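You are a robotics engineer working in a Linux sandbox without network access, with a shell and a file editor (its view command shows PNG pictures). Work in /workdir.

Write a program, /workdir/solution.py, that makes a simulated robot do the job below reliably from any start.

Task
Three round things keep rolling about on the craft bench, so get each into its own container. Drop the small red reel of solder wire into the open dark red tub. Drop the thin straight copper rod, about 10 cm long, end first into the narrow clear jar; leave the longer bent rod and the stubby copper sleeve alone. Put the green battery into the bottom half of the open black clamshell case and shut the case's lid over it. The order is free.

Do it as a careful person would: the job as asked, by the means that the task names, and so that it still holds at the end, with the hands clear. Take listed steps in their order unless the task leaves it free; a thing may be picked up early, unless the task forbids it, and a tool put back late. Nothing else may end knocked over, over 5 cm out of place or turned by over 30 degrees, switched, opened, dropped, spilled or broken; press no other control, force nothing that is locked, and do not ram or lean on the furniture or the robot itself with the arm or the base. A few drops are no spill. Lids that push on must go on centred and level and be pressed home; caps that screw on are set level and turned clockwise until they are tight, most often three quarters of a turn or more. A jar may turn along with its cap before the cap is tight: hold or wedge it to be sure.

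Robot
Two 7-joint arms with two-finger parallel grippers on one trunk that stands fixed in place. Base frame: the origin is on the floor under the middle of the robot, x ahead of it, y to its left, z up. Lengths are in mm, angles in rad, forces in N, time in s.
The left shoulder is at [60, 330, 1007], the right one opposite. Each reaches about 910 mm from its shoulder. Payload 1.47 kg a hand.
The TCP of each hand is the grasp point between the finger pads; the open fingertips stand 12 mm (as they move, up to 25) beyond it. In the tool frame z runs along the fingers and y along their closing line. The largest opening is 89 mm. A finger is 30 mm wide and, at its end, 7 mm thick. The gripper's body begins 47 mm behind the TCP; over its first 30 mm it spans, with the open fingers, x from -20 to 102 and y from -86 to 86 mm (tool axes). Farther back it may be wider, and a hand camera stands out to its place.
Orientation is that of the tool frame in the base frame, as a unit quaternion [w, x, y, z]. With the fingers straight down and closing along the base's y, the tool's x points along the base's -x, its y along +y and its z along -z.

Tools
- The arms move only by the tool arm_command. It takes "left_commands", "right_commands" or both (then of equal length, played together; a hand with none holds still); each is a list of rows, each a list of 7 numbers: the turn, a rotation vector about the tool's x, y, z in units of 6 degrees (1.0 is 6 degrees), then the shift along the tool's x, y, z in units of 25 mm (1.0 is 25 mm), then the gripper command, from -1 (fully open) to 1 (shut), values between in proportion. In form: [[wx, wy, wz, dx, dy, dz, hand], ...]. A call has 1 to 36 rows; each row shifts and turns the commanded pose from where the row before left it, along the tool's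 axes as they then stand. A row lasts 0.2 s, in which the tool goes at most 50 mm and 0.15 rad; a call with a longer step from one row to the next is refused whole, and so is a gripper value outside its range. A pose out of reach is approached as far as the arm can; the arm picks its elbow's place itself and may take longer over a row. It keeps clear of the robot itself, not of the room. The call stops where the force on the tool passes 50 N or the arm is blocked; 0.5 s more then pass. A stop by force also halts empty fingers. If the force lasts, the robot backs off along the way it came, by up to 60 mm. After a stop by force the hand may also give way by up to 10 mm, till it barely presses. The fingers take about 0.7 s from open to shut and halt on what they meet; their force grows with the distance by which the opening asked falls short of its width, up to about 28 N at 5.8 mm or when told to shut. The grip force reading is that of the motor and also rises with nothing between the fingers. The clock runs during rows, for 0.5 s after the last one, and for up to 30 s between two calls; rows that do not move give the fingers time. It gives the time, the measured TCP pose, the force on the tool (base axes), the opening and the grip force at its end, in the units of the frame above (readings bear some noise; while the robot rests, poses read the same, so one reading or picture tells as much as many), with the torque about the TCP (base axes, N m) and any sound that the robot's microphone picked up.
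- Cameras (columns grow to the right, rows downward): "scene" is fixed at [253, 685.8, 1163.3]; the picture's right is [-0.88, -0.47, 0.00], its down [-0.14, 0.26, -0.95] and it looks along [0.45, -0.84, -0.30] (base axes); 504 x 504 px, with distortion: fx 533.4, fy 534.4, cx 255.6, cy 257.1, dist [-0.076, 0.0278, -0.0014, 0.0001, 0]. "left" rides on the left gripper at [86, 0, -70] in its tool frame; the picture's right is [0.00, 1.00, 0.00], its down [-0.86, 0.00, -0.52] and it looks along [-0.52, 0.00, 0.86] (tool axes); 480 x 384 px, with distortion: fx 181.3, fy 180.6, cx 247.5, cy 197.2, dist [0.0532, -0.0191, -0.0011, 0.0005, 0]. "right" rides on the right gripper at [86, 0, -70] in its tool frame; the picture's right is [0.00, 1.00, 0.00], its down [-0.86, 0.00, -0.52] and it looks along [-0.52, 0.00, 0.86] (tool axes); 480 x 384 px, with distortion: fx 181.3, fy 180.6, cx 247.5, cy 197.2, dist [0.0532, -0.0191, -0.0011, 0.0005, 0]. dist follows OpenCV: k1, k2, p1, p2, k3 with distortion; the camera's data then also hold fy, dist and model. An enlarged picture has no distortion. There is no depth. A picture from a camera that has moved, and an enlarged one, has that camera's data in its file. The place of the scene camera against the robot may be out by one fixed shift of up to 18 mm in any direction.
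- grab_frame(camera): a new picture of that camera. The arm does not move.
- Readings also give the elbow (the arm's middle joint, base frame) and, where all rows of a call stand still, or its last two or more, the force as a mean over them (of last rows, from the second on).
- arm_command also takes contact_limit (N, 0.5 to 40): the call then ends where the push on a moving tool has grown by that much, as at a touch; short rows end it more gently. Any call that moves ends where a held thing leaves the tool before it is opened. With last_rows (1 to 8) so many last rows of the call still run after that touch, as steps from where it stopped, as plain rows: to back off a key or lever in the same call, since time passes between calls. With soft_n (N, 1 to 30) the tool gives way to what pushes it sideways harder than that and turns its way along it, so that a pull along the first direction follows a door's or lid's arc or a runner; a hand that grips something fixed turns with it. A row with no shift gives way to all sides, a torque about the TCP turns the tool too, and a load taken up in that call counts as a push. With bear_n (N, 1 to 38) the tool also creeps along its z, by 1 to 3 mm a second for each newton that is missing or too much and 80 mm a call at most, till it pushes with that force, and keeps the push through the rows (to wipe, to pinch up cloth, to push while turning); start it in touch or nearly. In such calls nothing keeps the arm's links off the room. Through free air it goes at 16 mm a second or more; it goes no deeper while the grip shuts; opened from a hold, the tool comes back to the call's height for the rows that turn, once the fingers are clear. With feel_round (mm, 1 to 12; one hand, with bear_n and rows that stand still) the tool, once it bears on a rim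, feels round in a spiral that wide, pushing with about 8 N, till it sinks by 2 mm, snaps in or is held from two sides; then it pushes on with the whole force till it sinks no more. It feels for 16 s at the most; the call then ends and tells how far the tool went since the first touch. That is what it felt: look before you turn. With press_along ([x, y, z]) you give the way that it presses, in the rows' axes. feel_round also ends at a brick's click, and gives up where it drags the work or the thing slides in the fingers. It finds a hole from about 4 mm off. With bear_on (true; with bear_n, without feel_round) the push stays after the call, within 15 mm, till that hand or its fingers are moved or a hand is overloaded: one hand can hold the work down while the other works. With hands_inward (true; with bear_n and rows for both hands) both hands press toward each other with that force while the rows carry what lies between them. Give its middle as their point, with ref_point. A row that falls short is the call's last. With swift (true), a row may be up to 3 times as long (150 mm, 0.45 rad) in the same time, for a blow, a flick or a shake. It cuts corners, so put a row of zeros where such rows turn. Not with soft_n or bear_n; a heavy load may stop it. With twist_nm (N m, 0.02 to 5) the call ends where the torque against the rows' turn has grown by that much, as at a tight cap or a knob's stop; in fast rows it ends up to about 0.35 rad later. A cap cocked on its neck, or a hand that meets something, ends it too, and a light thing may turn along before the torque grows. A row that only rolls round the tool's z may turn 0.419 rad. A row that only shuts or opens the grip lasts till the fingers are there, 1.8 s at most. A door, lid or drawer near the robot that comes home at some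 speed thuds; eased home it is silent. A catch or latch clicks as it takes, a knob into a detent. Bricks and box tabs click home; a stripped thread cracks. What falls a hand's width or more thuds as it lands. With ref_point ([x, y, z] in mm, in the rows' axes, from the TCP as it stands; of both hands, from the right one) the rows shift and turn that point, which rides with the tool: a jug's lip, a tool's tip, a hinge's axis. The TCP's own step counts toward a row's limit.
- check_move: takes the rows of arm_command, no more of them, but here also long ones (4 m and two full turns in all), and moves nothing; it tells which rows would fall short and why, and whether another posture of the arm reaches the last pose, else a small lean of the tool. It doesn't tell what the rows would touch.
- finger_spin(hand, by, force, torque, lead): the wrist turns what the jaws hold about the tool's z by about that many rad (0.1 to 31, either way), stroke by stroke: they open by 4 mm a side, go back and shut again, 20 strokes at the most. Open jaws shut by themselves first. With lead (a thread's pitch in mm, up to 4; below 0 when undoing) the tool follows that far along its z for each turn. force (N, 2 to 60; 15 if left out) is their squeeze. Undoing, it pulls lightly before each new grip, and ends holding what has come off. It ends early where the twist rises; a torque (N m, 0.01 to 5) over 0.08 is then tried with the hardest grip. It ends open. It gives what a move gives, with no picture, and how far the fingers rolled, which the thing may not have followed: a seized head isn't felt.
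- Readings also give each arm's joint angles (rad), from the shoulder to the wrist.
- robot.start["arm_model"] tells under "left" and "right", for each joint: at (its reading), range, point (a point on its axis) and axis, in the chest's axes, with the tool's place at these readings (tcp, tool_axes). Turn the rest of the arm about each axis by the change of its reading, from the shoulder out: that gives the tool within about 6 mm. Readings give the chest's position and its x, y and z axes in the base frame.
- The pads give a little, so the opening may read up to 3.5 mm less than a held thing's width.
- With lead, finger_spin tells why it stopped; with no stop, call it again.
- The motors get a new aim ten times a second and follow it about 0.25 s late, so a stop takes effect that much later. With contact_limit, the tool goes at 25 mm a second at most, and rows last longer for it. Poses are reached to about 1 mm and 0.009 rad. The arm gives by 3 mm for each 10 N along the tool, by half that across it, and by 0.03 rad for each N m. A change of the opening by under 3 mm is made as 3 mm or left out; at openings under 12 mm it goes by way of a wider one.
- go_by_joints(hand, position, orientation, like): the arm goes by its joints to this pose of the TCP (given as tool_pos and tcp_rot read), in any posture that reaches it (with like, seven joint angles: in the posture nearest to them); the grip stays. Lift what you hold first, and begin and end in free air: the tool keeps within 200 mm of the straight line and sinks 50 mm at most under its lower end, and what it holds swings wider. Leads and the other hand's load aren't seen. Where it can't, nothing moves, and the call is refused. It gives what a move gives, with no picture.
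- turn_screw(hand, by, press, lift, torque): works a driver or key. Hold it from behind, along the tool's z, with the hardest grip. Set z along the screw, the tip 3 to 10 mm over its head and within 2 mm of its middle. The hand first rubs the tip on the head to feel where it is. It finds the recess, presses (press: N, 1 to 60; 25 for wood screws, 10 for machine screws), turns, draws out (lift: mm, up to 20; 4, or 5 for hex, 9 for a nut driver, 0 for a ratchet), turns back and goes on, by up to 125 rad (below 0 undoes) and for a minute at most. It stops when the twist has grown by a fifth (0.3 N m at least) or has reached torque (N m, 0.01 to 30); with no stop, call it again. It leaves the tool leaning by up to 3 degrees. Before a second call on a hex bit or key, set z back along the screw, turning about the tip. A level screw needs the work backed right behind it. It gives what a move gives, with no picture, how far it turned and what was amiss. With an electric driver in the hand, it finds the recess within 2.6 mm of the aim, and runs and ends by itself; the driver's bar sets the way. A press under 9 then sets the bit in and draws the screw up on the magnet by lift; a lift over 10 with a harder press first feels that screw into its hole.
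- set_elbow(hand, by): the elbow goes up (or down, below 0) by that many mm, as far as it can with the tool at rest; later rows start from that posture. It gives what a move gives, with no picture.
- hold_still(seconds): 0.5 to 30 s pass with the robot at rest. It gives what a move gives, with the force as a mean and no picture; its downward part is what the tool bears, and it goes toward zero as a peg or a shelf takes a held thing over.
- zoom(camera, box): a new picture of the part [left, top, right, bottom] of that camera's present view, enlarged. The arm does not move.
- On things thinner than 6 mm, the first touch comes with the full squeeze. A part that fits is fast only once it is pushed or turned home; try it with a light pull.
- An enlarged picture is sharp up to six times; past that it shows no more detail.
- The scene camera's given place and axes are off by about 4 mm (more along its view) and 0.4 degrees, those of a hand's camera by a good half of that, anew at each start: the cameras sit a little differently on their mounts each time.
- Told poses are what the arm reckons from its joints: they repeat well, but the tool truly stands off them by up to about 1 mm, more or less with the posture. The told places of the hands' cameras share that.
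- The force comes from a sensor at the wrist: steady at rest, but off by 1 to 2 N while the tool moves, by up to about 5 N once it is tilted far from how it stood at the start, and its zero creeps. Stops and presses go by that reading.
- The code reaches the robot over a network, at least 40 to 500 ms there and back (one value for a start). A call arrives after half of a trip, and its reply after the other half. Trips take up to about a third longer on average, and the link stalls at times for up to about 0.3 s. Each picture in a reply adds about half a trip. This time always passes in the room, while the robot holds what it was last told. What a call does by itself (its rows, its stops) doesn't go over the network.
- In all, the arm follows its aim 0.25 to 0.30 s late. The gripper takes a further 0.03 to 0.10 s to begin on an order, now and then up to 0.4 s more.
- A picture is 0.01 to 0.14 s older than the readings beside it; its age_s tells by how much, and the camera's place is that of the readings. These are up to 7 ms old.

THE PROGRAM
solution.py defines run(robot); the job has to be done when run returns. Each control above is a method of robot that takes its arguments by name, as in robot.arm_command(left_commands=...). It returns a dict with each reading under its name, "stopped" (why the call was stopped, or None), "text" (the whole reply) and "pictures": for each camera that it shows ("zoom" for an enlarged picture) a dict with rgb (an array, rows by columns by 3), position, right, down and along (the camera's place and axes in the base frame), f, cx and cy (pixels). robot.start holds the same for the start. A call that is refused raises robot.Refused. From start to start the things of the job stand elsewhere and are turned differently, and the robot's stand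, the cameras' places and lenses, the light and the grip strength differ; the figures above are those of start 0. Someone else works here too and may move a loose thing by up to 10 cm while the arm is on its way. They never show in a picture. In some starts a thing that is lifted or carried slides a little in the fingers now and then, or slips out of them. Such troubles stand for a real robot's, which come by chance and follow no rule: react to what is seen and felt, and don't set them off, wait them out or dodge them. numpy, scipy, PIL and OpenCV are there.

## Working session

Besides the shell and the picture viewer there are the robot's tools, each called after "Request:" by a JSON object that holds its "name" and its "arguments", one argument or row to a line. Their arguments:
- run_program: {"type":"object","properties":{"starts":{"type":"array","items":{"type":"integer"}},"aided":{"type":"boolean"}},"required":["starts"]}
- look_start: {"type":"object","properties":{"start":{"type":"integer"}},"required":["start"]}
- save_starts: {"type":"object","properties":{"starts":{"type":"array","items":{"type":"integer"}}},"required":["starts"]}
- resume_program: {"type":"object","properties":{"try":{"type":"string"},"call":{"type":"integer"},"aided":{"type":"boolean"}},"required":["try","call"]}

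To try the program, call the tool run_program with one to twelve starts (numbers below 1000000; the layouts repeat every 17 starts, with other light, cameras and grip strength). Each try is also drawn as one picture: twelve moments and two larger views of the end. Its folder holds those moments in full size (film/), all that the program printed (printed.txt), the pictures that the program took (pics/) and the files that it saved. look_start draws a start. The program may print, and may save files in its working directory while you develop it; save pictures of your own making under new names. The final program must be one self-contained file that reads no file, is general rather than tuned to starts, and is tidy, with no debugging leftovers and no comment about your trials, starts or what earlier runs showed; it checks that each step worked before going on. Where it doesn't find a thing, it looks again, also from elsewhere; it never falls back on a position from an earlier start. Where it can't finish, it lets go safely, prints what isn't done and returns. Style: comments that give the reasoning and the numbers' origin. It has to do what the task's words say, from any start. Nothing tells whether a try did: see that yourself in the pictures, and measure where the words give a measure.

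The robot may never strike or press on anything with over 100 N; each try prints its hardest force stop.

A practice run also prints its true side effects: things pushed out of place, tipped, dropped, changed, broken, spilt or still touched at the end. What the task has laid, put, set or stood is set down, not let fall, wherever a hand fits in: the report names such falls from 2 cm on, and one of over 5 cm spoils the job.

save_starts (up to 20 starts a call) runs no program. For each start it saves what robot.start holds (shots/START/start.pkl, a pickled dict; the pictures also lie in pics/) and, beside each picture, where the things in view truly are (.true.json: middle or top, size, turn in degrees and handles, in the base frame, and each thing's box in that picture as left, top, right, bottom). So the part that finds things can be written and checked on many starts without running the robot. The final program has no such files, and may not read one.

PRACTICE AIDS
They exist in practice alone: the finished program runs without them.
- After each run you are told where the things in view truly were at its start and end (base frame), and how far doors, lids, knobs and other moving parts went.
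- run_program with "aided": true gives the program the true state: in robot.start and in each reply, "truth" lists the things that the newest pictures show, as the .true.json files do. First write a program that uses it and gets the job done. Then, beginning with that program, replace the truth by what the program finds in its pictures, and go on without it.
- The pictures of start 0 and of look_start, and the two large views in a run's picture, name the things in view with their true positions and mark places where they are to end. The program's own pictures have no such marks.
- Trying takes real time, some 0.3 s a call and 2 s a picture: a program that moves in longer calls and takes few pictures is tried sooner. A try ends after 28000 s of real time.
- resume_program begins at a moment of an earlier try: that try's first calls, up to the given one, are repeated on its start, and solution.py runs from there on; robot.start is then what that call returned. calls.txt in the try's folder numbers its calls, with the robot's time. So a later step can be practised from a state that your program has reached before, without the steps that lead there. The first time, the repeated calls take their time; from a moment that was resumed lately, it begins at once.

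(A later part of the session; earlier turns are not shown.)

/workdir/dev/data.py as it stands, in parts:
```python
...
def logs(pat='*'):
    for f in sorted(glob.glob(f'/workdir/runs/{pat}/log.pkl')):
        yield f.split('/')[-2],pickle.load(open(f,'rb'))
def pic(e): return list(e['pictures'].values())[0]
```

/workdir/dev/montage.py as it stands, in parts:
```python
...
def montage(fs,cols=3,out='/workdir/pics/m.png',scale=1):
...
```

View /workdir/pics/m.png

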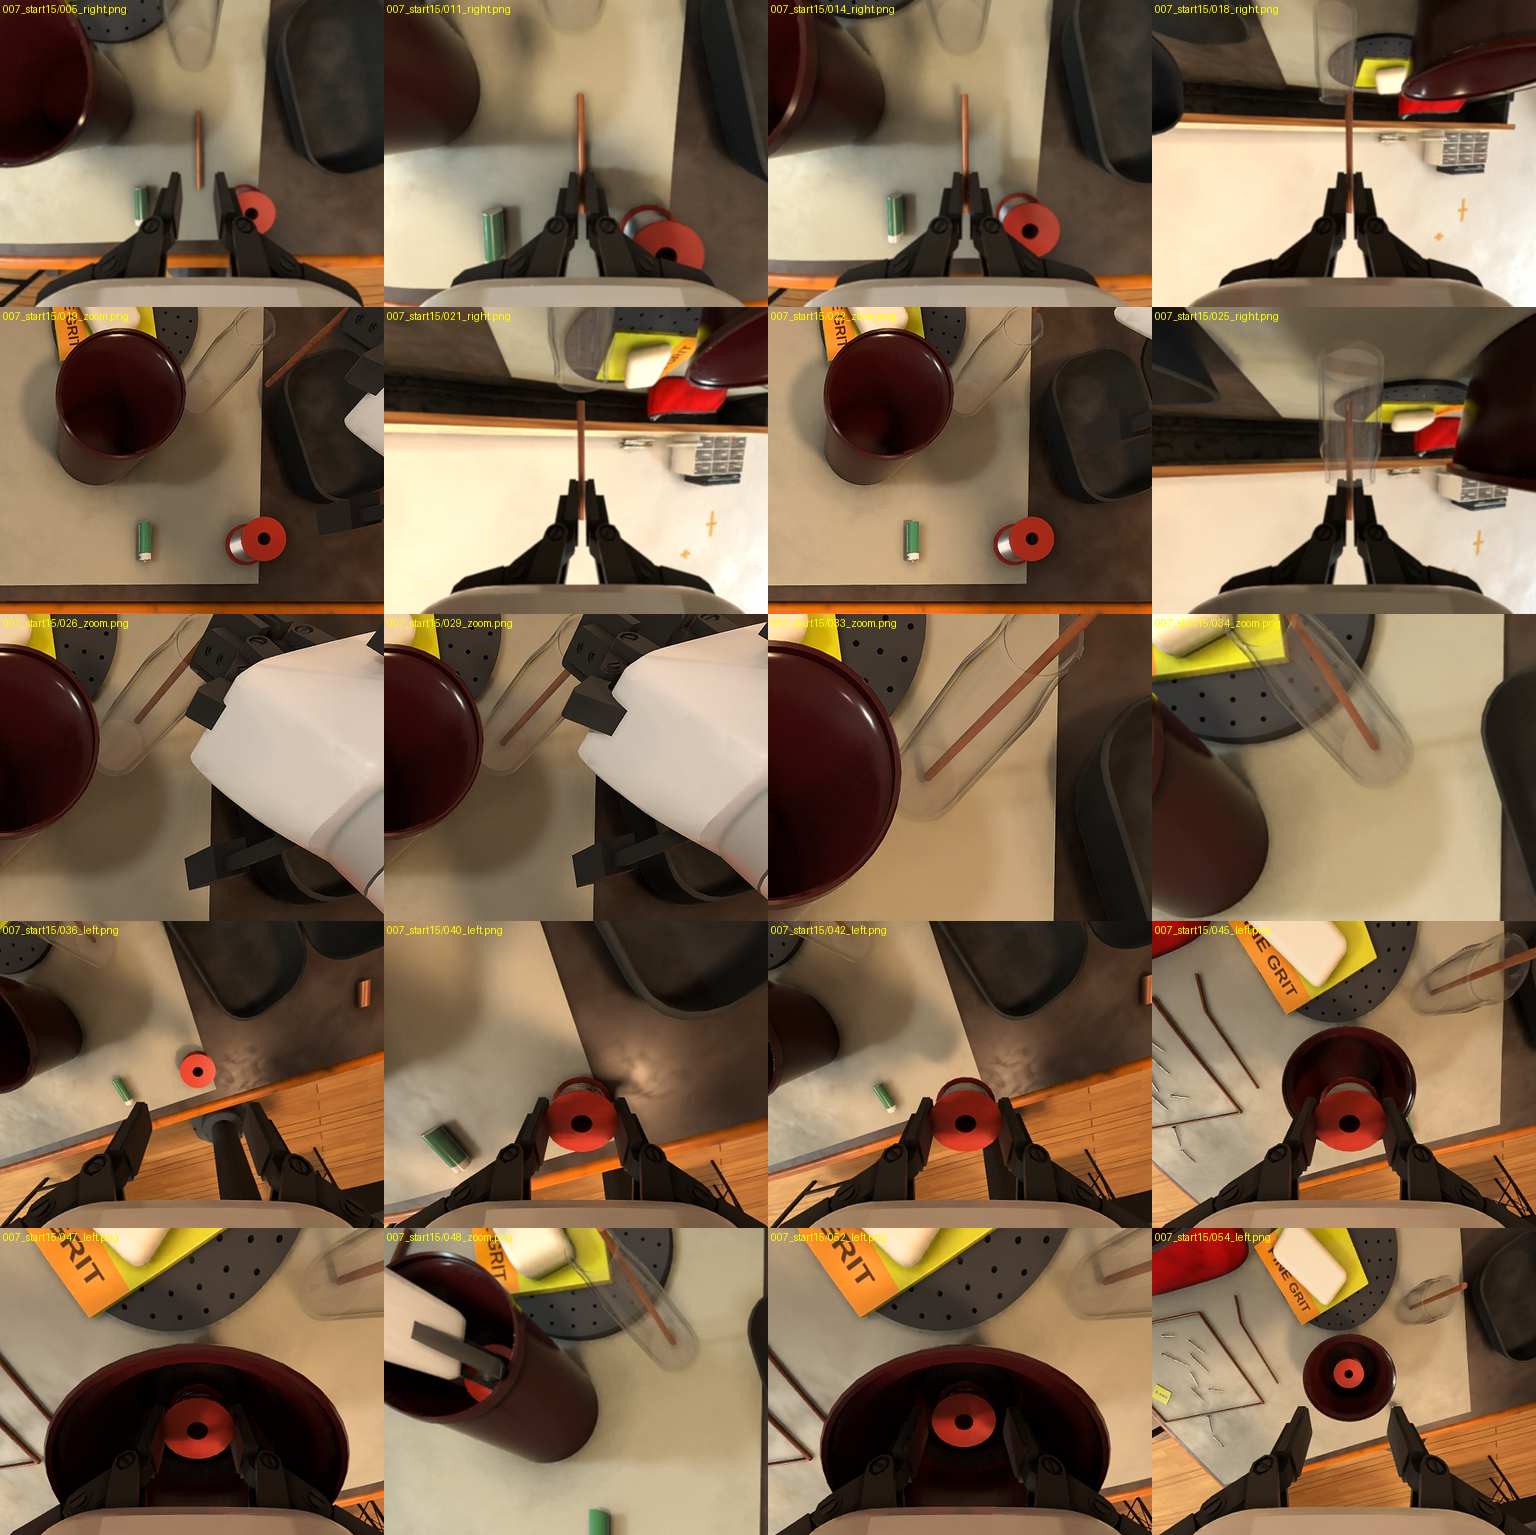

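```bash
cd /workdir; cat dev/p1_geometry.py
```

```text
"""Put the solder reel into the tub, the straight copper rod into the jar and the battery into
the clamshell case, and shut the case.

Everything is found in enlarged pictures of the two hand cameras and looked at again just before
the hand gets there. Grasps and release poses are chosen from a set of candidates by reach and
clearance, and confirmed with check_move. Lengths are in mm, angles in rad, all in the base frame.
"""
from dataclasses import dataclass
from itertools import product

import cv2
import numpy as np
from scipy import ndimage
from scipy.spatial.transform import Rotation

DEG = np.pi / 180
UP = np.array([0.0, 0.0, 1.0])

# Sizes of the things: the models against which the pictures are matched.
REEL_RADIUS, REEL_HEIGHT = 27.0, 28.0
BATTERY_LENGTH, BATTERY_RADIUS = 50.0, 7.0
ROD_LENGTH, ROD_RADIUS = 100.0, 3.0
TUB_RADIUS, TUB_FOOT_RADIUS, TUB_HEIGHT = 66.0, 54.0, 85.0
JAR_RADIUS, JAR_MOUTH_RADIUS, JAR_HEIGHT = 25.0, 21.0, 92.0
CASE_LENGTH, CASE_WIDTH, CASE_HEIGHT = 184.0, 108.0, 33.0
LID_DEPTH, LID_OPEN = 34.0, 95 * DEG
FLOOR = 4.0  # thickness of the containers' bottoms

# From robot.start["arm_model"]: the wrist joint lies 247 mm behind the TCP and 76 mm off the
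# tool's axis, and can be at most 649 mm from the shoulder.
WRIST_BACK, WRIST_OFF, ARM_LENGTH = 247.0, 76.0, 649.0
FULL_OPENING = 89.0


# ---------------------------------------------------------------------------------------------
# Geometry. A pose is [x, y, z, lean_x, lean_y, heading]: the tool leans from straight down
# toward the level vector (lean_x, lean_y) by that vector's length, and heading is the bearing of
# its camera side. Heading is not wrapped, so blending two poses never winds the wrist the wrong
# way round.
# ---------------------------------------------------------------------------------------------

def level(bearing):
    return np.array([np.cos(bearing), np.sin(bearing), 0.0])


def bearing_of(vector):
    return float(np.arctan2(vector[1], vector[0]))


def wrap(angle, period=2 * np.pi):
    return (angle + period / 2) % period - period / 2


def unit(vector):
    return vector / max(np.linalg.norm(vector), 1e-9)


def swing(lean_x, lean_y):
    return Rotation.from_rotvec([lean_y, -lean_x, 0.0]).as_matrix()


def axes_of(pose):
    """The tool's x, y and z axes as the columns of a matrix."""
    c, s = np.cos(pose[5]), np.sin(pose[5])
    return swing(pose[3], pose[4]) @ np.array([[c, s, 0.0], [s, -c, 0.0], [0.0, 0.0, -1.0]])


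def pose_from(position, axes, near_heading):
    z = axes[:, 2]
    lean = np.arccos(np.clip(-z[2], -1, 1)) * unit(z[:2])
    heading = bearing_of(swing(*lean).T @ axes[:, 0])
    return np.array([*position, *lean, near_heading + wrap(heading - near_heading)])


def pose_with(tool_point, place, lean, heading):
    """The pose of this lean and heading that brings a point of the tool frame to a place."""
    pose = np.array([0.0, 0.0, 0.0, lean[0], lean[1], heading])
    pose[:3] = place - axes_of(pose) @ tool_point
    return pose


def shifted(pose, shift):
    return pose + np.array([*shift, 0.0, 0.0, 0.0])


def to_base(pose, tool_points):
    return pose[:3] + np.asarray(tool_points) @ axes_of(pose).T


def to_tool(pose, points):
    return (np.asarray(points) - pose[:3]) @ axes_of(pose)


def between(start, goal, step, turn):
    """Poses from start (left out) to goal, at most `step` mm and `turn` rad apart."""
    change = goal - start
    angle = np.linalg.norm(change[3:5]) + abs(change[5])
    count = int(max(1, np.ceil(np.linalg.norm(change[:3]) / step), np.ceil(angle / turn)))
    return [start + change * k / count for k in range(1, count + 1)]


def fingertip(opening):
    """How far the fingertips stand beyond the TCP: the fingers swing on 55 mm links, which
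    gives the stated 12 mm when open and 25 mm when nearly shut."""
    return np.sqrt(55.0 ** 2 - (opening / 2 - 9) ** 2) - 30


def hand_balls(opening):
    """The hand as balls [x, y, z, radius] in the tool frame, traced from side views of it."""
    tip = fingertip(opening)
    balls = [(-45, 0, -100, 22), (92, 0, -82, 22), (58, 0, -110, 12),  # back box, camera, bracket
             (0, 0, -185, 45), (0, 0, -245, 60)]  # wrist
    for y in (-26, 0, 26):  # body
        balls += [(5, y, -70, 26), (3, y, -100, 30), (0, 0.6 * y, -135, 36)]
    for side in (-1, 1):
        balls += [(x, side * (opening / 2 + 4), tip - 5, 5) for x in (-10, 0, 10)]
        balls += [(x, side * (opening / 2 + 7), tip - back, 8) for x in (-8, 8) for back in (17, 31)]
        joint = np.array([0, side * (opening / 2 + 11), tip - 46, 12])
        knuckle = np.array([0, side * (44 + 0.4 * opening), -44 - 0.3 * opening, 9])
        balls += [joint, (joint + knuckle) / 2, knuckle]
    return np.array(balls, float)


def box_distance(offsets, half_sizes, rounding=0.0):
    excess = np.abs(offsets) - (np.array(half_sizes) - rounding)
    outside = np.linalg.norm(np.maximum(excess, 0), axis=-1)
    return outside + np.minimum(excess.max(axis=-1), 0) - rounding


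@dataclass
class Thing:
    """A thing on the bench. `foot` is the point of the bench under its middle. `bearing` is that
    of a lying cylinder's axis, or of the case's long side with the hinge to its right."""
    name: str
    foot: np.ndarray
    bearing: float = 0.0
    lying: bool = False
    lid: float = LID_OPEN

    @property
    def size(self):
        """Radius and length of the cylinder that holds a round thing."""
        return {"reel": (REEL_RADIUS, REEL_HEIGHT), "battery": (BATTERY_RADIUS, BATTERY_LENGTH),
                "rod": (ROD_RADIUS, ROD_LENGTH), "tub": (TUB_RADIUS, TUB_HEIGHT),
                "jar": (JAR_RADIUS, JAR_HEIGHT)}[self.name]

    @property
    def axis(self):
        return level(self.bearing) if self.lying else UP

    @property
    def middle(self):
        if self.name == "case":
            return self.foot + UP * CASE_HEIGHT
        radius, length = self.size
        return self.foot + UP * (radius if self.lying else length / 2)

    def lid_frame(self, angle):
        """The middle of the case's hinge, and as rows the directions along the hinge, across the
        lid and out of the lid's back."""
        front = level(self.bearing + np.pi / 2)
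        hinge = self.foot - front * CASE_WIDTH / 2 + UP * CASE_HEIGHT
        c, s = np.cos(angle), np.sin(angle)
        return hinge, np.array([level(self.bearing), c * front + s * UP, c * UP - s * front])

    def lid_distance(self, points):
        hinge, axes = self.lid_frame(self.lid)
        offsets = (points - hinge) @ axes.T - [0, CASE_WIDTH / 2, LID_DEPTH / 2]
        return box_distance(offsets, (CASE_LENGTH / 2, CASE_WIDTH / 2 + 4, LID_DEPTH / 2), 6)

    def distance(self, points, hollow=False):
        """Distance of points from the thing; with `hollow` the inside of a container is free."""
        offsets = points - self.foot
        if self.name == "case":
            flat = offsets @ np.array([level(self.bearing), level(self.bearing + np.pi / 2)]).T
            across = box_distance(flat, (CASE_LENGTH / 2, CASE_WIDTH / 2), 35)
            along = offsets[..., 2] - CASE_HEIGHT
        else:
            radius, length = self.size
            offsets = points - self.middle
            along = offsets @ self.axis
            across = np.linalg.norm(offsets - along[..., None] * self.axis, axis=-1) - radius
            along = np.abs(along) - length / 2
        if hollow:
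            across = np.abs(across + 4) - 4  # a wall of 8 mm, which allows for its taper
        body = box_distance(np.stack([across + 1e3, along + 1e3], axis=-1), (1e3, 1e3))
        return np.minimum(body, self.lid_distance(points)) if self.name == "case" else body


@dataclass
class Load:
    """A held thing: its middle and its axis in the tool frame. The rod's axis points to its free
    end."""
    name: str
    middle: np.ndarray
    axis: np.ndarray
    width: float  # of the jaws that hold it

    def balls(self):
        if self.name == "reel":
            return np.array([[*self.middle, REEL_RADIUS]])
        radius, length = Thing(self.name, UP).size
        return np.array([[*(self.middle + self.axis * s), radius]
                         for s in np.linspace(radius - length / 2, length / 2 - radius, 7)])


# ---------------------------------------------------------------------------------------------
# The arms
# ---------------------------------------------------------------------------------------------

class Setback(Exception):
    """A step did not work out; the job that it belongs to starts over."""


class Hand:
    def __init__(self, robot, name):
        self.robot, self.name = robot, name
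        self.side = 1 if name == "left" else -1
        self.shoulder = np.add(robot.start["chest position"],
                               robot.start["arm_model"][name]["point"][0])
        self.opening = FULL_OPENING  # as last asked for
        self.load = None
        self.read(robot.start, [np.zeros(6)])

    def read(self, reply, asked):
        """Take over the readings. The nearest of the poses asked for tells how far the heading
        is wound."""
        w, x, y, z = reply[self.name + "_tcp_rot"]
        axes = Rotation.from_quat([x, y, z, w]).as_matrix()
        position = reply[self.name + "_tool_pos"]
        nearest = min(asked, key=lambda pose: np.linalg.norm(pose[:3] - position)
                      + 100 * np.linalg.norm(axes_of(pose) - axes))
        self.pose = pose_from(position, axes, nearest[5])
        self.width = reply[self.name + "_gripper_width"]
        self.elbow = np.array(reply[self.name + "_elbow"])

    def bearing_to(self, place):
        return bearing_of(place[:3] - self.shoulder)

    def spare_reach(self, pose):
        z = axes_of(pose)[:, 2]
        span = pose[:3] - WRIST_BACK * z - self.shoulder
        along = span @ z
        return ARM_LENGTH - np.hypot(along, np.linalg.norm(span - along * z) - WRIST_OFF)

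    def balls(self, opening=None):
        """The hand and what it holds."""
        if self.load:
            return np.vstack([hand_balls(self.load.width), self.load.balls()])
        return hand_balls(self.opening if opening is None else opening)

    def rows(self, poses):
        """One row of arm_command for each pose, from where the hand stands."""
        rows, last = [], self.pose
        for pose in poses:
            turn = Rotation.from_matrix(axes_of(last).T @ axes_of(pose)).as_rotvec() / (6 * DEG)
            shift = to_tool(last, pose[:3]) / 25
            rows.append([*map(float, turn), *map(float, shift), 1 - 2 * self.opening / FULL_OPENING])
            last = pose
        return rows

    def command(self, poses, **options):
        reply = self.robot.arm_command(**{self.name + "_commands": self.rows(poses)}, **options)
        self.read(reply, poses)
        return reply["stopped"]

    def can_follow(self, path):
        poses = [pose for start, goal in zip([self.pose] + path, path)
                 for pose in between(start, goal, 150, 0.8)]
        if len(poses) > 36:  # check_move takes no more rows than that
            poses = [poses[k] for k in np.linspace(0, len(poses) - 1, 36).round().astype(int)]
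        try:
            reply = self.robot.check_move(**{self.name + "_commands": self.rows(poses)})
        except self.robot.Refused:
            return False
        return "fall short" not in reply["text"]

    def follow(self, path, speed=200.0, **options):
        """Go through the poses at about `speed` mm/s; returns why it was stopped, if it was."""
        while path:
            rows = [(pose, leg) for leg, (start, goal) in enumerate(zip([self.pose] + path, path))
                    for pose in between(start, goal, speed * 0.2, 0.13)]  # a row lasts 0.2 s
            stopped = self.command([pose for pose, _ in rows[:36]], **options)
            if stopped or len(rows) <= 36:
                return stopped
            if np.linalg.norm(self.pose[:3] - rows[35][0][:3]) > 15:
                return "the arm lags behind"
            path = path[rows[36][1]:]
        return None

    def move(self, path, speed=200.0):
        """A move through free air, which has to arrive with its load."""
        stopped = self.follow(path, speed)
        self.check_load()
        if stopped:
            raise Setback(f"the {self.name} hand was stopped: {stopped}")
        if np.linalg.norm(self.pose[:3] - path[-1][:3]) > 6:
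            raise Setback(f"the {self.name} hand fell short")

    def feel(self, goal, speed=20.0, force=3.0):
        """Creep to the goal, but no farther than a touch; tells whether there was one. The force
        reading wanders by up to 2 N in motion, hence 3 N."""
        touched = self.follow([goal], speed, contact_limit=force) is not None
        self.check_load()
        return touched

    def set_jaws(self, opening):
        self.opening = opening
        self.command([self.pose] * 3)

    def check_load(self):
        """Jaws that were told to shut close up once their load is gone."""
        if self.load and self.width < 0.6 * self.load.width:
            name, self.load = self.load.name, None
            raise Setback(f"the {name} slipped out of the fingers")

    def go_by_joints(self, pose):
        """Go to a pose high in free air, and there into the plain elbow-up posture with the wrist
        in the middle of its ranges."""
        x, y, z, w = map(float, Rotation.from_matrix(axes_of(pose)).as_quat())
        outward = -self.side * self.bearing_to(pose)
        reply = self.robot.go_by_joints(hand=self.name, position=[*map(float, pose[:3])],
                                        orientation=[w, x, y, z],
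                                        like=[outward, -0.3, 0.0, 2.3, 0.0, 0.6, outward])
        self.read(reply, [pose])
```

```bash
cd /workdir; cat dev/p3_work.py; cat dev/p4_aided.py; cat dev/data.py dev/montage.py
```

```text
# ---------------------------------------------------------------------------------------------
# Planning
# ---------------------------------------------------------------------------------------------

CONTAINER = {"reel": "tub", "battery": "case", "rod": "jar"}
JAW_SLACK = 24.0  # the open jaws leave 12 mm a side, several times the cameras' error
HOVER = 70.0  # the last look before a grasp is taken from this far above it
CLUTTER = 40.0  # the tools that lie about on the bench are all lower than this
ROD_GRIP = 13.0  # the pads bite this far from the rod's end, so that most of it hangs free
LID_PUSH_RADIUS = 78.0  # from the hinge: on the flat of the lid's back, with good leverage


class Planner:
    """Knows where the things are, and works out grasps, release poses and routes among them."""

    def __init__(self):
        self.bench = None  # height of the bench top
        self.things = {}

    def clearance(self, poses, balls, skip=(), hollow=None):
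        """For each pose, the least gap between the balls and the things."""
        centres = np.array([to_base(pose, balls[:, :3]) for pose in poses])
        return self.gaps(centres, balls[:, 3], skip, hollow)

    def gaps(self, centres, radii, skip=(), hollow=None):
        gaps = np.full(centres.shape[:-1], 200.0)
        for name, thing in self.things.items():
            if name not in skip:
                gaps = np.minimum(gaps, thing.distance(centres, name == hollow) - radii)
        return gaps.min(axis=-1)

    def route(self, start, goal, balls, skip=(), margin=18.0):
        """Straight from start to goal as seen from above, and only as high as needed to clear
        everything: what slips out of a low hand does not fall far."""
        poses = np.array([start] + between(start, goal, 30, 0.26))
        centres = np.array([to_base(pose, balls[:, :3]) for pose in poses])
        lifts = np.arange(0.0, 260.0, 8.0)
        raised = centres[:, None] + lifts[:, None, None] * UP
        free = self.gaps(raised, balls[:, 3], skip) >= margin
        free &= (raised[..., 2] - balls[:, 3]).min(axis=-1) >= self.bench + CLUTTER
        blocked_from_above = np.logical_or.accumulate(~free[:, ::-1], axis=1)
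        heights = poses[:, 2] + 8.0 * blocked_from_above.sum(axis=1)
        poses[:, 2] = np.maximum(poses[:, 2], ndimage.maximum_filter1d(heights * (heights > poses[:, 2]), 3))
        return list(poses) + [goal]

    def cost(self, hand, pose, balls, skip=(), hollow=None):
        """How unwelcome a working pose is for lack of reach or room; infinite if it won't do."""
        spare = min(hand.spare_reach(pose), hand.spare_reach(shifted(pose, UP * HOVER)))
        if spare < 4 or abs(pose[5] - hand.bearing_to(pose)) > 190 * DEG:
            return np.inf
        gap = self.clearance([pose], balls, skip, hollow)[0]
        body = balls[balls[:, 2] < -40]
        gap = min(gap, (to_base(pose, body[:, :3])[:, 2] - body[:, 3]).min() - self.bench - 10)
        if gap < 1:
            return np.inf
        return 0.5 * max(0, 30 - spare) + 0.15 * max(0, 16 - gap) ** 2

    def grasp_pose(self, thing, style):
        """The grasp with the open fingers' lowest corner on the bench, and the load it yields.
        A style is (turn of the heading from the thing's bearing, lean toward the heading,
        lean sideways, end of the rod that is taken)."""
        turn, lean, roll, end = style
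        heading = thing.bearing + turn
        if thing.name == "reel":
            width = REEL_HEIGHT if thing.lying else 2 * REEL_RADIUS
        else:
            width = 2 * thing.size[0]
        forward = level(heading)
        axes = (Rotation.from_rotvec(forward * roll).as_matrix()
                @ axes_of([0, 0, 0, *(lean * forward[:2]), heading]))
        pose = pose_from(np.zeros(3), axes, heading)
        # A leaning finger reaches lowest with one corner, and a thin thing is pinched there.
        bite = np.array([-np.clip(lean / (20 * DEG), -1, 1) * {"rod": 12, "battery": 7, "reel": 0}[thing.name],
                         0, fingertip(width) - min(thing.middle[2] - thing.foot[2], 14)])
        pose[:3] = thing.middle + end * (ROD_LENGTH / 2 - ROD_GRIP) * thing.axis - axes @ bite
        pose[2] += thing.foot[2] - lowest_fingertip(pose, width + JAW_SLACK)
        held = shifted(pose, UP * self.grip_lift(thing, pose, width))
        axis = thing.axis @ axes * (-end or 1)
        return pose, Load(thing.name, to_tool(held, thing.middle), axis, width)

    @staticmethod
    def grip_lift(thing, pose, width):
        """How far the hand rises from touching the bench before it shuts: the fingertips advance
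        as they close, and the reel is taken 5 mm up so that it reaches deeper into the tub."""
        advance = lowest_fingertip(pose, width + JAW_SLACK) - lowest_fingertip(pose, width)
        return advance + {"rod": 0.3, "battery": 1.0, "reel": 5.0}[thing.name]

    def grasp_styles(self, hand, thing):
        """(cost, style): little lean gives the fuller bite, and the camera should face outward,
        where it sees the work and the wrist is far from its stops."""
        outward = wrap(hand.bearing_to(thing.foot) - thing.bearing)
        if thing.name == "reel" and not thing.lying:
            turns = outward + np.arange(-90, 91, 30) * DEG
        else:
            first = np.pi / 2 if thing.name == "reel" else 0.0
            turns = [outward + wrap(first + half - outward) for half in (0, np.pi)]
        leans = (-20, -10, 0, 10, 17, 24, 31, 38, 45)
        rolls = (-20, -10, 0, 10, 20) if thing.name == "battery" else (0,)
        for turn, lean, roll in product(turns, leans, rolls):
            cost = 0.4 * abs(lean) + 0.5 * abs(roll) + 0.1 * abs(turn - outward) / DEG
            # The rod's free end lies on the camera's side, where it stays in view.
            end = -np.sign(np.cos(turn)) if thing.name == "rod" else 0
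            yield cost, (turn, lean * DEG, roll * DEG, end)

    def releases(self, hand, load):
        """(cost, pose) of the ways to bring the load down into its container, best first."""
        container = self.things[CONTAINER[load.name]]
        options = {"reel": self.reel_releases, "battery": self.battery_releases,
                   "rod": self.rod_releases}[load.name](hand, load, container)
        return sorted((option for option in options if option[0] < np.inf), key=lambda o: o[0])

    def reel_releases(self, hand, load, tub):
        # The finger links meet the rim when the TCP is about 37 mm below it.
        level_lean = np.arctan2(load.axis[0], -load.axis[2]) if abs(load.axis[2]) > 0.7 else 0.0
        for turn, lean in product((-60, -30, 0, 30, 60), (0, 10, 17, 24, 31)):
            heading = hand.bearing_to(tub.foot) + turn * DEG
            pose = pose_with(np.array([0, 0, -20.0]), tub.foot, lean * DEG * level(heading), heading)
            pose[2] = tub.foot[2] + TUB_HEIGHT - 37
            cost = self.cost(hand, pose, hand_balls(load.width), skip=("tub", "reel"))
            yield cost + 0.1 * abs(turn) + 0.2 * lean + 0.5 * abs(lean - level_lean / DEG), pose

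    def battery_releases(self, hand, load, case):
        # The battery goes down level, in the half of the case that is away from the lid.
        balls = np.vstack([hand_balls(load.width + 12), load.balls()])
        lean = wrap(np.arctan2(load.axis[2], load.axis[0]), np.pi)
        along, front = level(case.bearing), level(case.bearing + np.pi / 2)
        outward = hand.bearing_to(case.foot)
        for turn, roll, ahead, aside in product(range(-60, 61, 20), (-12, 0, 12), (-35, 0, 35), (0, 12)):
            heading = outward + turn * DEG
            axes = (Rotation.from_rotvec(level(heading) * roll * DEG).as_matrix()
                    @ axes_of([0, 0, 0, *(lean * level(heading)[:2]), heading]))
            place = case.foot + ahead * along + aside * front + UP * (FLOOR + BATTERY_RADIUS)
            pose = pose_from(place - axes @ load.middle, axes, heading)
            cost = self.cost(hand, pose, balls, skip=("battery",), hollow="case")
            yield cost + 0.05 * abs(turn) + 0.3 * abs(roll) + 0.05 * abs(ahead), pose

    def rod_releases(self, hand, load, jar):
        # The rod hangs straight down when the tool leans by the angle between rod and fingers,
        # with the camera underneath. The fingers end 3 mm above the jar's rim.
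        lean = np.arctan2(load.axis[0], load.axis[2])
        free_end = load.middle + load.axis * ROD_LENGTH / 2
        for turn, roll, slant in product(range(-60, 61, 15), (-np.pi, np.pi), (0, 8)):
            toward = hand.bearing_to(jar.foot) + turn * DEG
            pose = pose_with(load.middle, jar.foot, (lean - slant * DEG) * level(toward), toward + roll)
            pose[2] += jar.foot[2] + JAR_HEIGHT + 2 - lowest_fingertip(pose, load.width)
            cost = self.cost(hand, pose, hand_balls(load.width + 16), skip=("jar", "rod"))
            winding = abs(pose[5] - hand.bearing_to(pose)) / DEG
            yield cost + 0.1 * abs(turn) + slant + 0.3 * max(0, winding - 165), pose

    def transfers(self, hands, thing):
        """(cost, hand, grasp style, release pose) for taking a thing to its container."""
        options = []
        for hand in hands:
            known = {}
            for cost, style in self.grasp_styles(hand, thing):
                pose, load = self.grasp_pose(thing, style)
                cost += self.cost(hand, pose, hand_balls(load.width + JAW_SLACK), skip=(thing.name,))
                if cost < np.inf:
                    if style[1] not in known:  # the lean decides how the thing sits in the hand
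                        known[style[1]] = self.releases(hand, load)[:2]
                    options += [(cost + extra, hand, style, release) for extra, release in known[style[1]]]
        return sorted(options, key=lambda option: option[0])

    def lid_pushes(self, hands):
        """(cost, hand, poses): the shut fingers' tip comes up to the open lid from behind and
        goes round the hinge with it, to 8 mm above where its back lies when shut."""
        case = self.things["case"]
        stages = [(case.lid, 35)] + [(angle, 8) for angle in np.linspace(case.lid, 0, 11)]
        corner = np.array([-15, 0, fingertip(0)])
        options = []
        for hand, turn, lean, ahead in product(hands, range(-60, 61, 20), (10, 20, 30, 40), (-35, 0, 35)):
            heading = hand.bearing_to(case.foot) + turn * DEG
            arc = []
            for angle, gap in stages:
                hinge, axes = case.lid_frame(angle)
                place = hinge + np.array([ahead, LID_PUSH_RADIUS, LID_DEPTH + gap]) @ axes
                arc.append(pose_with(corner, place, lean * DEG * level(heading), heading))
            cost = (self.cost(hand, arc[0], hand_balls(0))
                    + max(self.cost(hand, pose, hand_balls(0), skip=("case",)) for pose in (arc[5], arc[-1])))
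            crosswise = abs(wrap(heading - case.bearing, np.pi)) / DEG
            if cost < np.inf:
                options.append((cost + 0.2 * lean + 0.2 * crosswise + 0.1 * abs(ahead), hand, arc))
        return sorted(options, key=lambda option: option[0])


def lowest_fingertip(pose, opening):
    """Height of the fingers' lowest corner; a finger is 30 mm wide and ends 7 mm thick."""
    corners = [(x, y * (opening / 2 + 7), fingertip(opening)) for x in (-15, 15) for y in (-1, 1)]
    return to_base(pose, corners)[:, 2].min()

import pickle
class Spy:
    """logs every call with the truth"""
    def __init__(s,robot):
        s.r=robot; s.start=robot.start; s.Refused=robot.Refused; s.truth={}; s.n=0; s.log=[]; s.last=robot.start; s.tag=''; s.note(robot.start,'start',{})
    def note(s,r,name,kw):
        if 'left_tool_pos' in r: s.last=r
        for t in r.get('truth',[]):
            o=s.truth.get(t['name']); s.truth[t['name']]=t
            if o and 'centre' in t and np.linalg.norm(np.subtract(o['centre'],t['centre']))>3 and 'lid' not in t['name'] and min(np.linalg.norm(np.subtract(t['centre'],s.last[h+'_tool_pos']))/(75 if 'rod' in t['name'] else 40)+10*(s.last[h+'_grip_force']<10)+10*(s.last[h+'_gripper_width']<2) for h in('left','right'))>1:
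                print('   MOVED',t['name'],o['centre'],'->',t['centre'],'yaw',t.get('yaw'),'tilt',t.get('tilt'),'call',s.n,name,'t',s.last['time'],'L',s.last['left_tool_pos'],'R',s.last['right_tool_pos'])
        if r.get('stopped') and 'as much as was asked' not in r['stopped']: print('   STOPPED',s.n,r['stopped'])
        if r.get('heard'): print('   HEARD',s.n,r['heard'])
        if r.get('pictures'): s.log.append(dict(n=s.n,tag=s.tag,kw=kw,pictures=r['pictures'],truth=dict(s.truth),state={k:v for k,v in s.last.items() if k not in('pictures','truth','text','arm_model')}))
    def __getattr__(s,name):
        def call(**kw):
            s.n+=1; r=getattr(s.r,name)(**kw); s.note(r,name,kw); return r
        return call
NAMES={'reel':'solder wire reel','tub':'dark red tub','battery':'rechargeable battery','rod':'short copper rod','jar':'clear parts jar','case':'shell case'}
CAM=np.array([[0,1,0],[-.8562,0,-.5167],[-.5167,0,.8562]])
class Job:
    def __init__(s,robot):
        s.robot=robot; s.hands=[Hand(robot,'left'),Hand(robot,'right')]; s.plan=Planner(); s.plan.bench=725.
    def look(s,hand,P,radius,tag):
        v=CAM@(to_tool(hand.pose,P)-[86,0,-70]); u=np.array([247,197])+181*v[:2]/v[2]
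        h=np.clip(181*radius/v[2]*np.linalg.norm(v)/v[2],32,192); half=np.array([1.25*h,h]); u=np.clip(u,half,[480,384]-half)
        s.robot.tag=(tag,hand.name); s.robot.zoom(camera=hand.name,box=[int(x) for x in (*(u-half),*(u+half))])
    def truth(s,name):
        t=s.robot.truth[NAMES[name]]; c=t.get('centre',t.get('top'))
        lying=name in('rod','battery') or (name=='reel' and t['foot_top_z'][1]-t['foot_top_z'][0]>45)
        th=Thing(name,np.array([c[0],c[1],723. if name=='case' else 725.]),wrap(t['yaw']*DEG+np.pi),lying)
        if name=='case': th.lid=s.robot.truth['clamshell case lid']['now']*DEG
        s.plan.things[name]=th; return th
    def station(s,hand,y):
        return np.array([500,hand.side*y,s.plan.bench+280,40*DEG,0,0])
    def goto(s,hand,y):
        goal=s.station(hand,y)
        if np.linalg.norm(goal[:3]-hand.pose[:3])>10: hand.move(s.plan.route(hand.pose,goal,hand.balls()),240)
    def survey(s):
        for h in s.hands:
            if h.pose[1]*h.side<200: s.goto(h,200)
        for h in s.hands: s.goto(h,200)
        for h in s.hands:
            for box in ([10,30,250,222],[230,30,470,222]):
                s.robot.tag=('survey',h.name); s.robot.zoom(camera=h.name,box=box)
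    def other(s,h): return s.hands[1-s.hands.index(h)]
    def transfer(s,name):
        P=s.plan; thing=s.truth(name); box=s.truth(CONTAINER[name])
        for cost,hand,style,release in P.transfers(s.hands,thing)[:12]:
            grasp,load=P.grasp_pose(thing,style); hover=shifted(grasp,UP*HOVER)
            s.goto(s.other(hand),430)
            balls=np.vstack([hand_balls(load.width),load.balls()])
            over=shifted(release,UP*{'reel':85,'battery':50,'rod':95}[name])
            path=P.route(hand.pose,hover,hand_balls(load.width+JAW_SLACK))
            if hand.can_follow(path+[grasp]+P.route(grasp,over,balls,(name,))+[release]): break
            print('  no',hand.name,np.round(style,2))
        else: raise Setback('no way')
        print(name,hand.name,'cost',round(cost,1),np.round(np.array(style[:3])/DEG),'release',np.round(release[:3]),np.round(release[3:]/DEG))
        hand.opening=load.width+JAW_SLACK; hand.move(path)
        s.look(hand,thing.middle,80,'hover_'+name); new=s.truth(name)
        if np.linalg.norm(new.foot-thing.foot)>10: raise Setback('moved')
        hand.move([shifted(grasp,UP*(thing.size[0]*2 if thing.lying else 28)+UP*8)])
        t=hand.feel(shifted(grasp,-8*UP)); print('  touch',t,round(lowest_fingertip(hand.pose,hand.opening),1))
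        hand.move([shifted(hand.pose,UP*P.grip_lift(thing,hand.pose,load.width))]); hand.set_jaws(0)
        print('  width',hand.width); s.look(hand,thing.middle,80,'gripped_'+name)
        load.middle=to_tool(hand.pose,thing.middle); hand.load=load; hand.check_load(); del P.things[name]
        def inhand(tag):
            s.look(hand,to_base(hand.pose,load.middle),60,tag+'_'+name); t=s.robot.truth[NAMES[name]]
            print('  inhand',tag,np.round(to_tool(hand.pose,t['centre'])-load.middle,1),'yaw',t['yaw'],'tilt',t['tilt'],'h',t['foot_top_z'][1]-t['foot_top_z'][0],'w',hand.width)
        hand.move([shifted(hand.pose,UP*45)],100); inhand('lifted')
        s.look(hand,box.middle,130,'lifted_'+box.name); s.truth(box.name)
        for cost,release in P.releases(hand,load)[:8]:
            over=shifted(release,UP*{'reel':85,'battery':50,'rod':95}[name]); path=P.route(hand.pose,over,hand.balls(),margin=14)
            if hand.can_follow(path+[release]): break
        else: raise Setback('no release')
        hand.move(path,100); inhand('over'); s.look(hand,box.middle,110,'over_'+box.name); 
        new=s.truth(box.name)
        if np.linalg.norm(new.foot-box.foot)>5: print('CONTAINER MOVED'); release=shifted(release,new.foot-box.foot); hand.move([shifted(release,UP*100)],100)
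        t=hand.feel(shifted(release,-UP*{'reel':15,'battery':6,'rod':0}[name]),25); print('  down',t,round(hand.pose[2]-release[2],1)); inhand('down')
        if t and name!='battery': hand.move([shifted(hand.pose,UP*3)])
        hand.load=None; hand.set_jaws(load.width+{'reel':8,'battery':12,'rod':14}[name])
        hand.move([shifted(hand.pose,UP*{'reel':110,'battery':110,'rod':40}[name])]); s.look(hand,box.middle,80,'after_'+box.name)
    def lid(s):
        P=s.plan; case=s.truth('case')
        for cost,hand,arc in P.lid_pushes(s.hands)[:8]:
            s.goto(s.other(hand),430)
            path=P.route(hand.pose,shifted(arc[0],UP*80),hand_balls(0))
            if hand.can_follow(path+arc): break
        else: raise Setback('no lid')
        print('lid',hand.name,round(cost,1),np.round(arc[0][3:]/DEG))
        hand.opening=0; hand.move(path); s.look(hand,case.middle,130,'behind_case')
        hand.move([arc[0]]); t=hand.follow(arc,25,contact_limit=8); print('  arc',t)
        t=hand.feel(shifted(hand.pose,-18*UP),6,5); print('  shut',t,lowest_fingertip(hand.pose,0)-723)
        hand.move([shifted(hand.pose,UP*100)]); s.look(hand,case.middle,130,'shut_case'); s.truth('case')
def run(robot):
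    robot=Spy(robot); j=Job(robot)
    try:
        for h in j.hands: h.go_by_joints(j.station(h,200))
        j.survey()
        for n in NAMES: j.truth(n)
        for n in ('jar','case','tub'):
            for h in j.hands: j.look(h,j.plan.things[n].middle,{'jar':70,'case':130,'tub':100}[n],'close_'+n)
        for step in ('reel','battery','lid','rod'):
            for attempt in range(4):
                try:
                    j.lid() if step=='lid' else j.transfer(step)
                    break
                except Setback as e:
                    print('SETBACK',step,e)
                    for h in j.hands:
                        if h.pose[2]<900: h.follow([shifted(h.pose,UP*80)]); robot.tag=('setback',h.name); robot.grab_frame(camera=h.name)
                    j.survey()
                    for n in NAMES:
                        if n in j.plan.things or n==step: j.truth(n)
        j.survey()
    finally:
        pickle.dump(robot.log,open('log.pkl','wb'))
import pickle,glob,numpy as np
def logs(pat='*'):
    for f in sorted(glob.glob(f'/workdir/runs/{pat}/log.pkl')):
        yield f.split('/')[-2],pickle.load(open(f,'rb'))
def pic(e): return list(e['pictures'].values())[0]
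import sys,glob
from PIL import Image, ImageDraw
def montage(fs,cols=3,out='/workdir/pics/m.png',scale=1):
    ims=[Image.open(f) if isinstance(f,str) else Image.fromarray(f) for f in fs]
    ims=[i.resize((int(i.size[0]*scale),int(i.size[1]*scale)),Image.LANCZOS) for i in ims] if scale!=1 else ims
    W=max(i.size[0] for i in ims);H=max(i.size[1] for i in ims)
    M=Image.new('RGB',(W*cols,H*((len(ims)+cols-1)//cols)))
    for k,im in enumerate(ims):
        M.paste(im,((k%cols)*W,(k//cols)*H))
        if isinstance(fs[k],str): ImageDraw.Draw(M).text(((k%cols)*W+3,(k//cols)*H+3),'/'.join(fs[k].split('/')[-3::2]),fill=(255,255,0))
    M.save(out)
if __name__=='__main__':
    montage(sys.argv[3:],int(sys.argv[1]),scale=float(sys.argv[2]))
```

```bash
cd /workdir; cat > dev/t1.py <<'E'
import sys; sys.path.insert(0,'dev')
from data import *; from montage import montage
for name,log in logs('009_start7'):
    for i,e in enumerate(log): print(i,e['n'],e['tag'],e['kw'].get('box'))
    print(log[1]['truth'])
    ims=[pic(e)['rgb'] for e in log if e['tag'] and e['tag'][0]=='survey'][:4]
    montage(ims,2)
E
python3 dev/t1.py
```

```text
0 0  None
1 3 ('survey', 'left') [10, 30, 250, 222]
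2 4 ('survey', 'left') [230, 30, 470, 222]
3 5 ('survey', 'right') [10, 30, 250, 222]
4 6 ('survey', 'right') [230, 30, 470, 222]
5 7 ('close_jar', 'left') [301, 48, 409, 134]
6 8 ('close_jar', 'right') [114, 48, 218, 131]
7 9 ('close_case', 'left') [258, 30, 480, 208]
8 10 ('close_case', 'right') [157, 52, 323, 184]
9 11 ('close_tub', 'left') [227, 64, 361, 172]
10 12 ('close_tub', 'right') [20, 52, 183, 182]
11 16 ('hover_reel', 'left') [143, 122, 353, 291]
12 21 ('gripped_reel', 'left') [88, 117, 404, 370]
13 23 ('lifted_reel', 'left') [127, 149, 364, 338]
14 24 ('lifted_tub', 'left') [0, 0, 480, 384]
15 27 ('over_reel', 'left') [127, 149, 364, 338]
16 28 ('over_tub', 'left') [115, 99, 379, 310]
17 30 ('down_reel', 'left') [127, 149, 364, 338]
18 34 ('after_tub', 'left') [162, 128, 330, 262]
19 38 ('hover_battery', 'right') [149, 125, 342, 280]
20 43 ('gripped_battery', 'right') [97, 120, 397, 359]
21 45 ('lifted_battery', 'right') [135, 150, 359, 329]
22 46 ('lifted_case', 'right') [0, 0, 480, 384]
23 49 ('over_battery', 'right') [135, 150, 359, 329]
24 50 ('over_case', 'right') [72, 87, 408, 356]
25 52 ('down_battery', 'right') [135, 150, 359, 329]
26 55 ('after_case', 'right') [142, 124, 320, 266]
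27 58 ('behind_case', 'right') [50, 119, 278, 302]
28 64 ('shut_case', 'right') [151, 113, 376, 292]
29 67 ('hover_rod', 'right') [151, 102, 344, 256]
30 72 ('gripped_rod', 'right') [96, 75, 396, 315]
31 74 ('setback', 'right') None
32 77 ('survey', 'left') [10, 30, 250, 222]
33 78 ('survey', 'left') [230, 30, 470, 222]
34 79 ('survey', 'right') [10, 30, 250, 222]
35 80 ('survey', 'right') [230, 30, 470, 222]
36 84 ('hover_rod', 'left') [150, 104, 341, 257]
37 89 ('gripped_rod', 'left') [96, 73, 397, 314]
38 91 ('lifted_rod', 'left') [133, 103, 360, 284]
39 92 ('lifted_jar', 'left') [0, 0, 480, 384]
40 95 ('over_rod', 'left') [133, 103, 360, 284]
41 96 ('over_jar', 'left') [0, 0, 480, 384]
42 98 ('down_rod', 'left') [133, 103, 360, 284]
43 101 ('after_jar', 'left') [27, 0, 464, 349]
44 104 ('survey', 'left') [10, 30, 250, 222]
45 105 ('survey', 'left') [230, 30, 470, 222]
46 106 ('survey', 'right') [10, 30, 250, 222]
47 107 ('survey', 'right') [230, 30, 470, 222]
{'solder wire reel': {'name': 'solder wire reel', 'centre': [609.0, -95.0, 739.0], 'size': [54.0, 53.0, 28.0], 'yaw': 180.0, 'tilt': 0, 'foot_top_z': [725.0, 753.0]}, 'dark red tub': {'name': 'dark red tub', 'centre': [740.0, 100.0, 767.0], 'size': [132.0, 129.0, 85.0], 'yaw': 180.0, 'tilt': 0, 'foot_top_z': [725.0, 810.0]}, 'rechargeable battery': {'name': 'rechargeable battery', 'centre': [610.0, 40.0, 732.0], 'size': [50.0, 14.0, 14.0], 'yaw': 180.0, 'tilt': 0, 'foot_top_z': [725.0, 739.0]}, 'shell case': {'name': 'shell case', 'top': [746.0, -186.0, 727.0], 'size': [160.0, 84.0], 'yaw': -162.0}, 'short copper rod': {'name': 'short copper rod', 'centre': [680.0, -35.0, 728.0], 'size': [100.0, 6.0, 6.0], 'yaw': 180.0, 'tilt': 0, 'foot_top_z': [725.0, 731.0]}, 'clear parts jar': {'name': 'clear parts jar', 'centre':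 [800.0, -30.0, 771.0], 'size': [50.0, 50.0, 92.0], 'yaw': 180.0, 'tilt': 0, 'foot_top_z': [725.0, 817.0]}, 'clamshell case lid': {'name': 'clamshell case lid', 'centre': [770.0, -264.0, 809.0], 'handles': [[766.0, -250.0, 868.0]], 'moves': 'turns', 'axis': [0.95, 0.3, 0.0], 'pivot': [762.0, -237.0, 756.0], 'now': 95.0, 'shut_open': [0.0, 95.0]}, 'copper sleeve': {'name': 'copper sleeve', 'centre': [630.0, -340.0, 729.0], 'size': [32.0, 12.0, 12.0], 'yaw': 180.0, 'tilt': 0, 'foot_top_z': [723.0, 735.0]}, 'black clamshell case': {'name': 'black clamshell case', 'centre': [746.0, -186.0, 739.0], 'size': [184.0, 108.0, 33.0], 'yaw': -162.0, 'tilt': 0, 'foot_top_z': [723.0, 756.0]}, 'grey bench mat': {'name': 'grey bench mat', 'centre': [802.0, 203.0, 724.0], 'size': [497.0, 646.0, 2.0], 'yaw': 180.0, 'tilt': 0, 'foot_top_z': [723.0, 725.0]}, '35 mm steel nail': {'name': '35 mm steel nail', 'centre': [679.0, 446.0, 728.0], 'size': [36.0, 5.0, 5.0], 'yaw': 180.0, 'tilt': 0, 'foot_top_z': [725.0, 730.0]}, '45 mm steel nail': {'name': '45 mm steel nail', 'centre': [725.0, 433.0, 728.0], 'size': [46.0, 5.0, 5.0], 'yaw': 150.0, 'tilt': 0, 'foot_top_z': [725.0, 730.0]}, 'bent copper rod': {'name': 'bent copper rod', 'centre': [839.0, 243.0, 727.0], 'size': [157.0, 19.0, 5.0], 'yaw': 176.0, 'tilt': 0, 'foot_top_z': [724.0, 730.0]}, 'pliers': {'name': 'pliers', 'centre': [698.0, -453.0, 731.0], 'size': [173.0, 40.0, 16.0], 'yaw': -175.0, 'tilt': 1, 'foot_top_z': [721.0, 740.0], 'handles': [[739.0, -457.0, 730.0]]}, '25 mm steel nail': {'name': '25 mm steel nail', 'centre': [789.0, 367.0, 728.0], 'size': [26.0, 5.0, 5.0], 'yaw': -120.0, 'tilt': 0, 'foot_top_z': [725.0, 730.0]}}
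```

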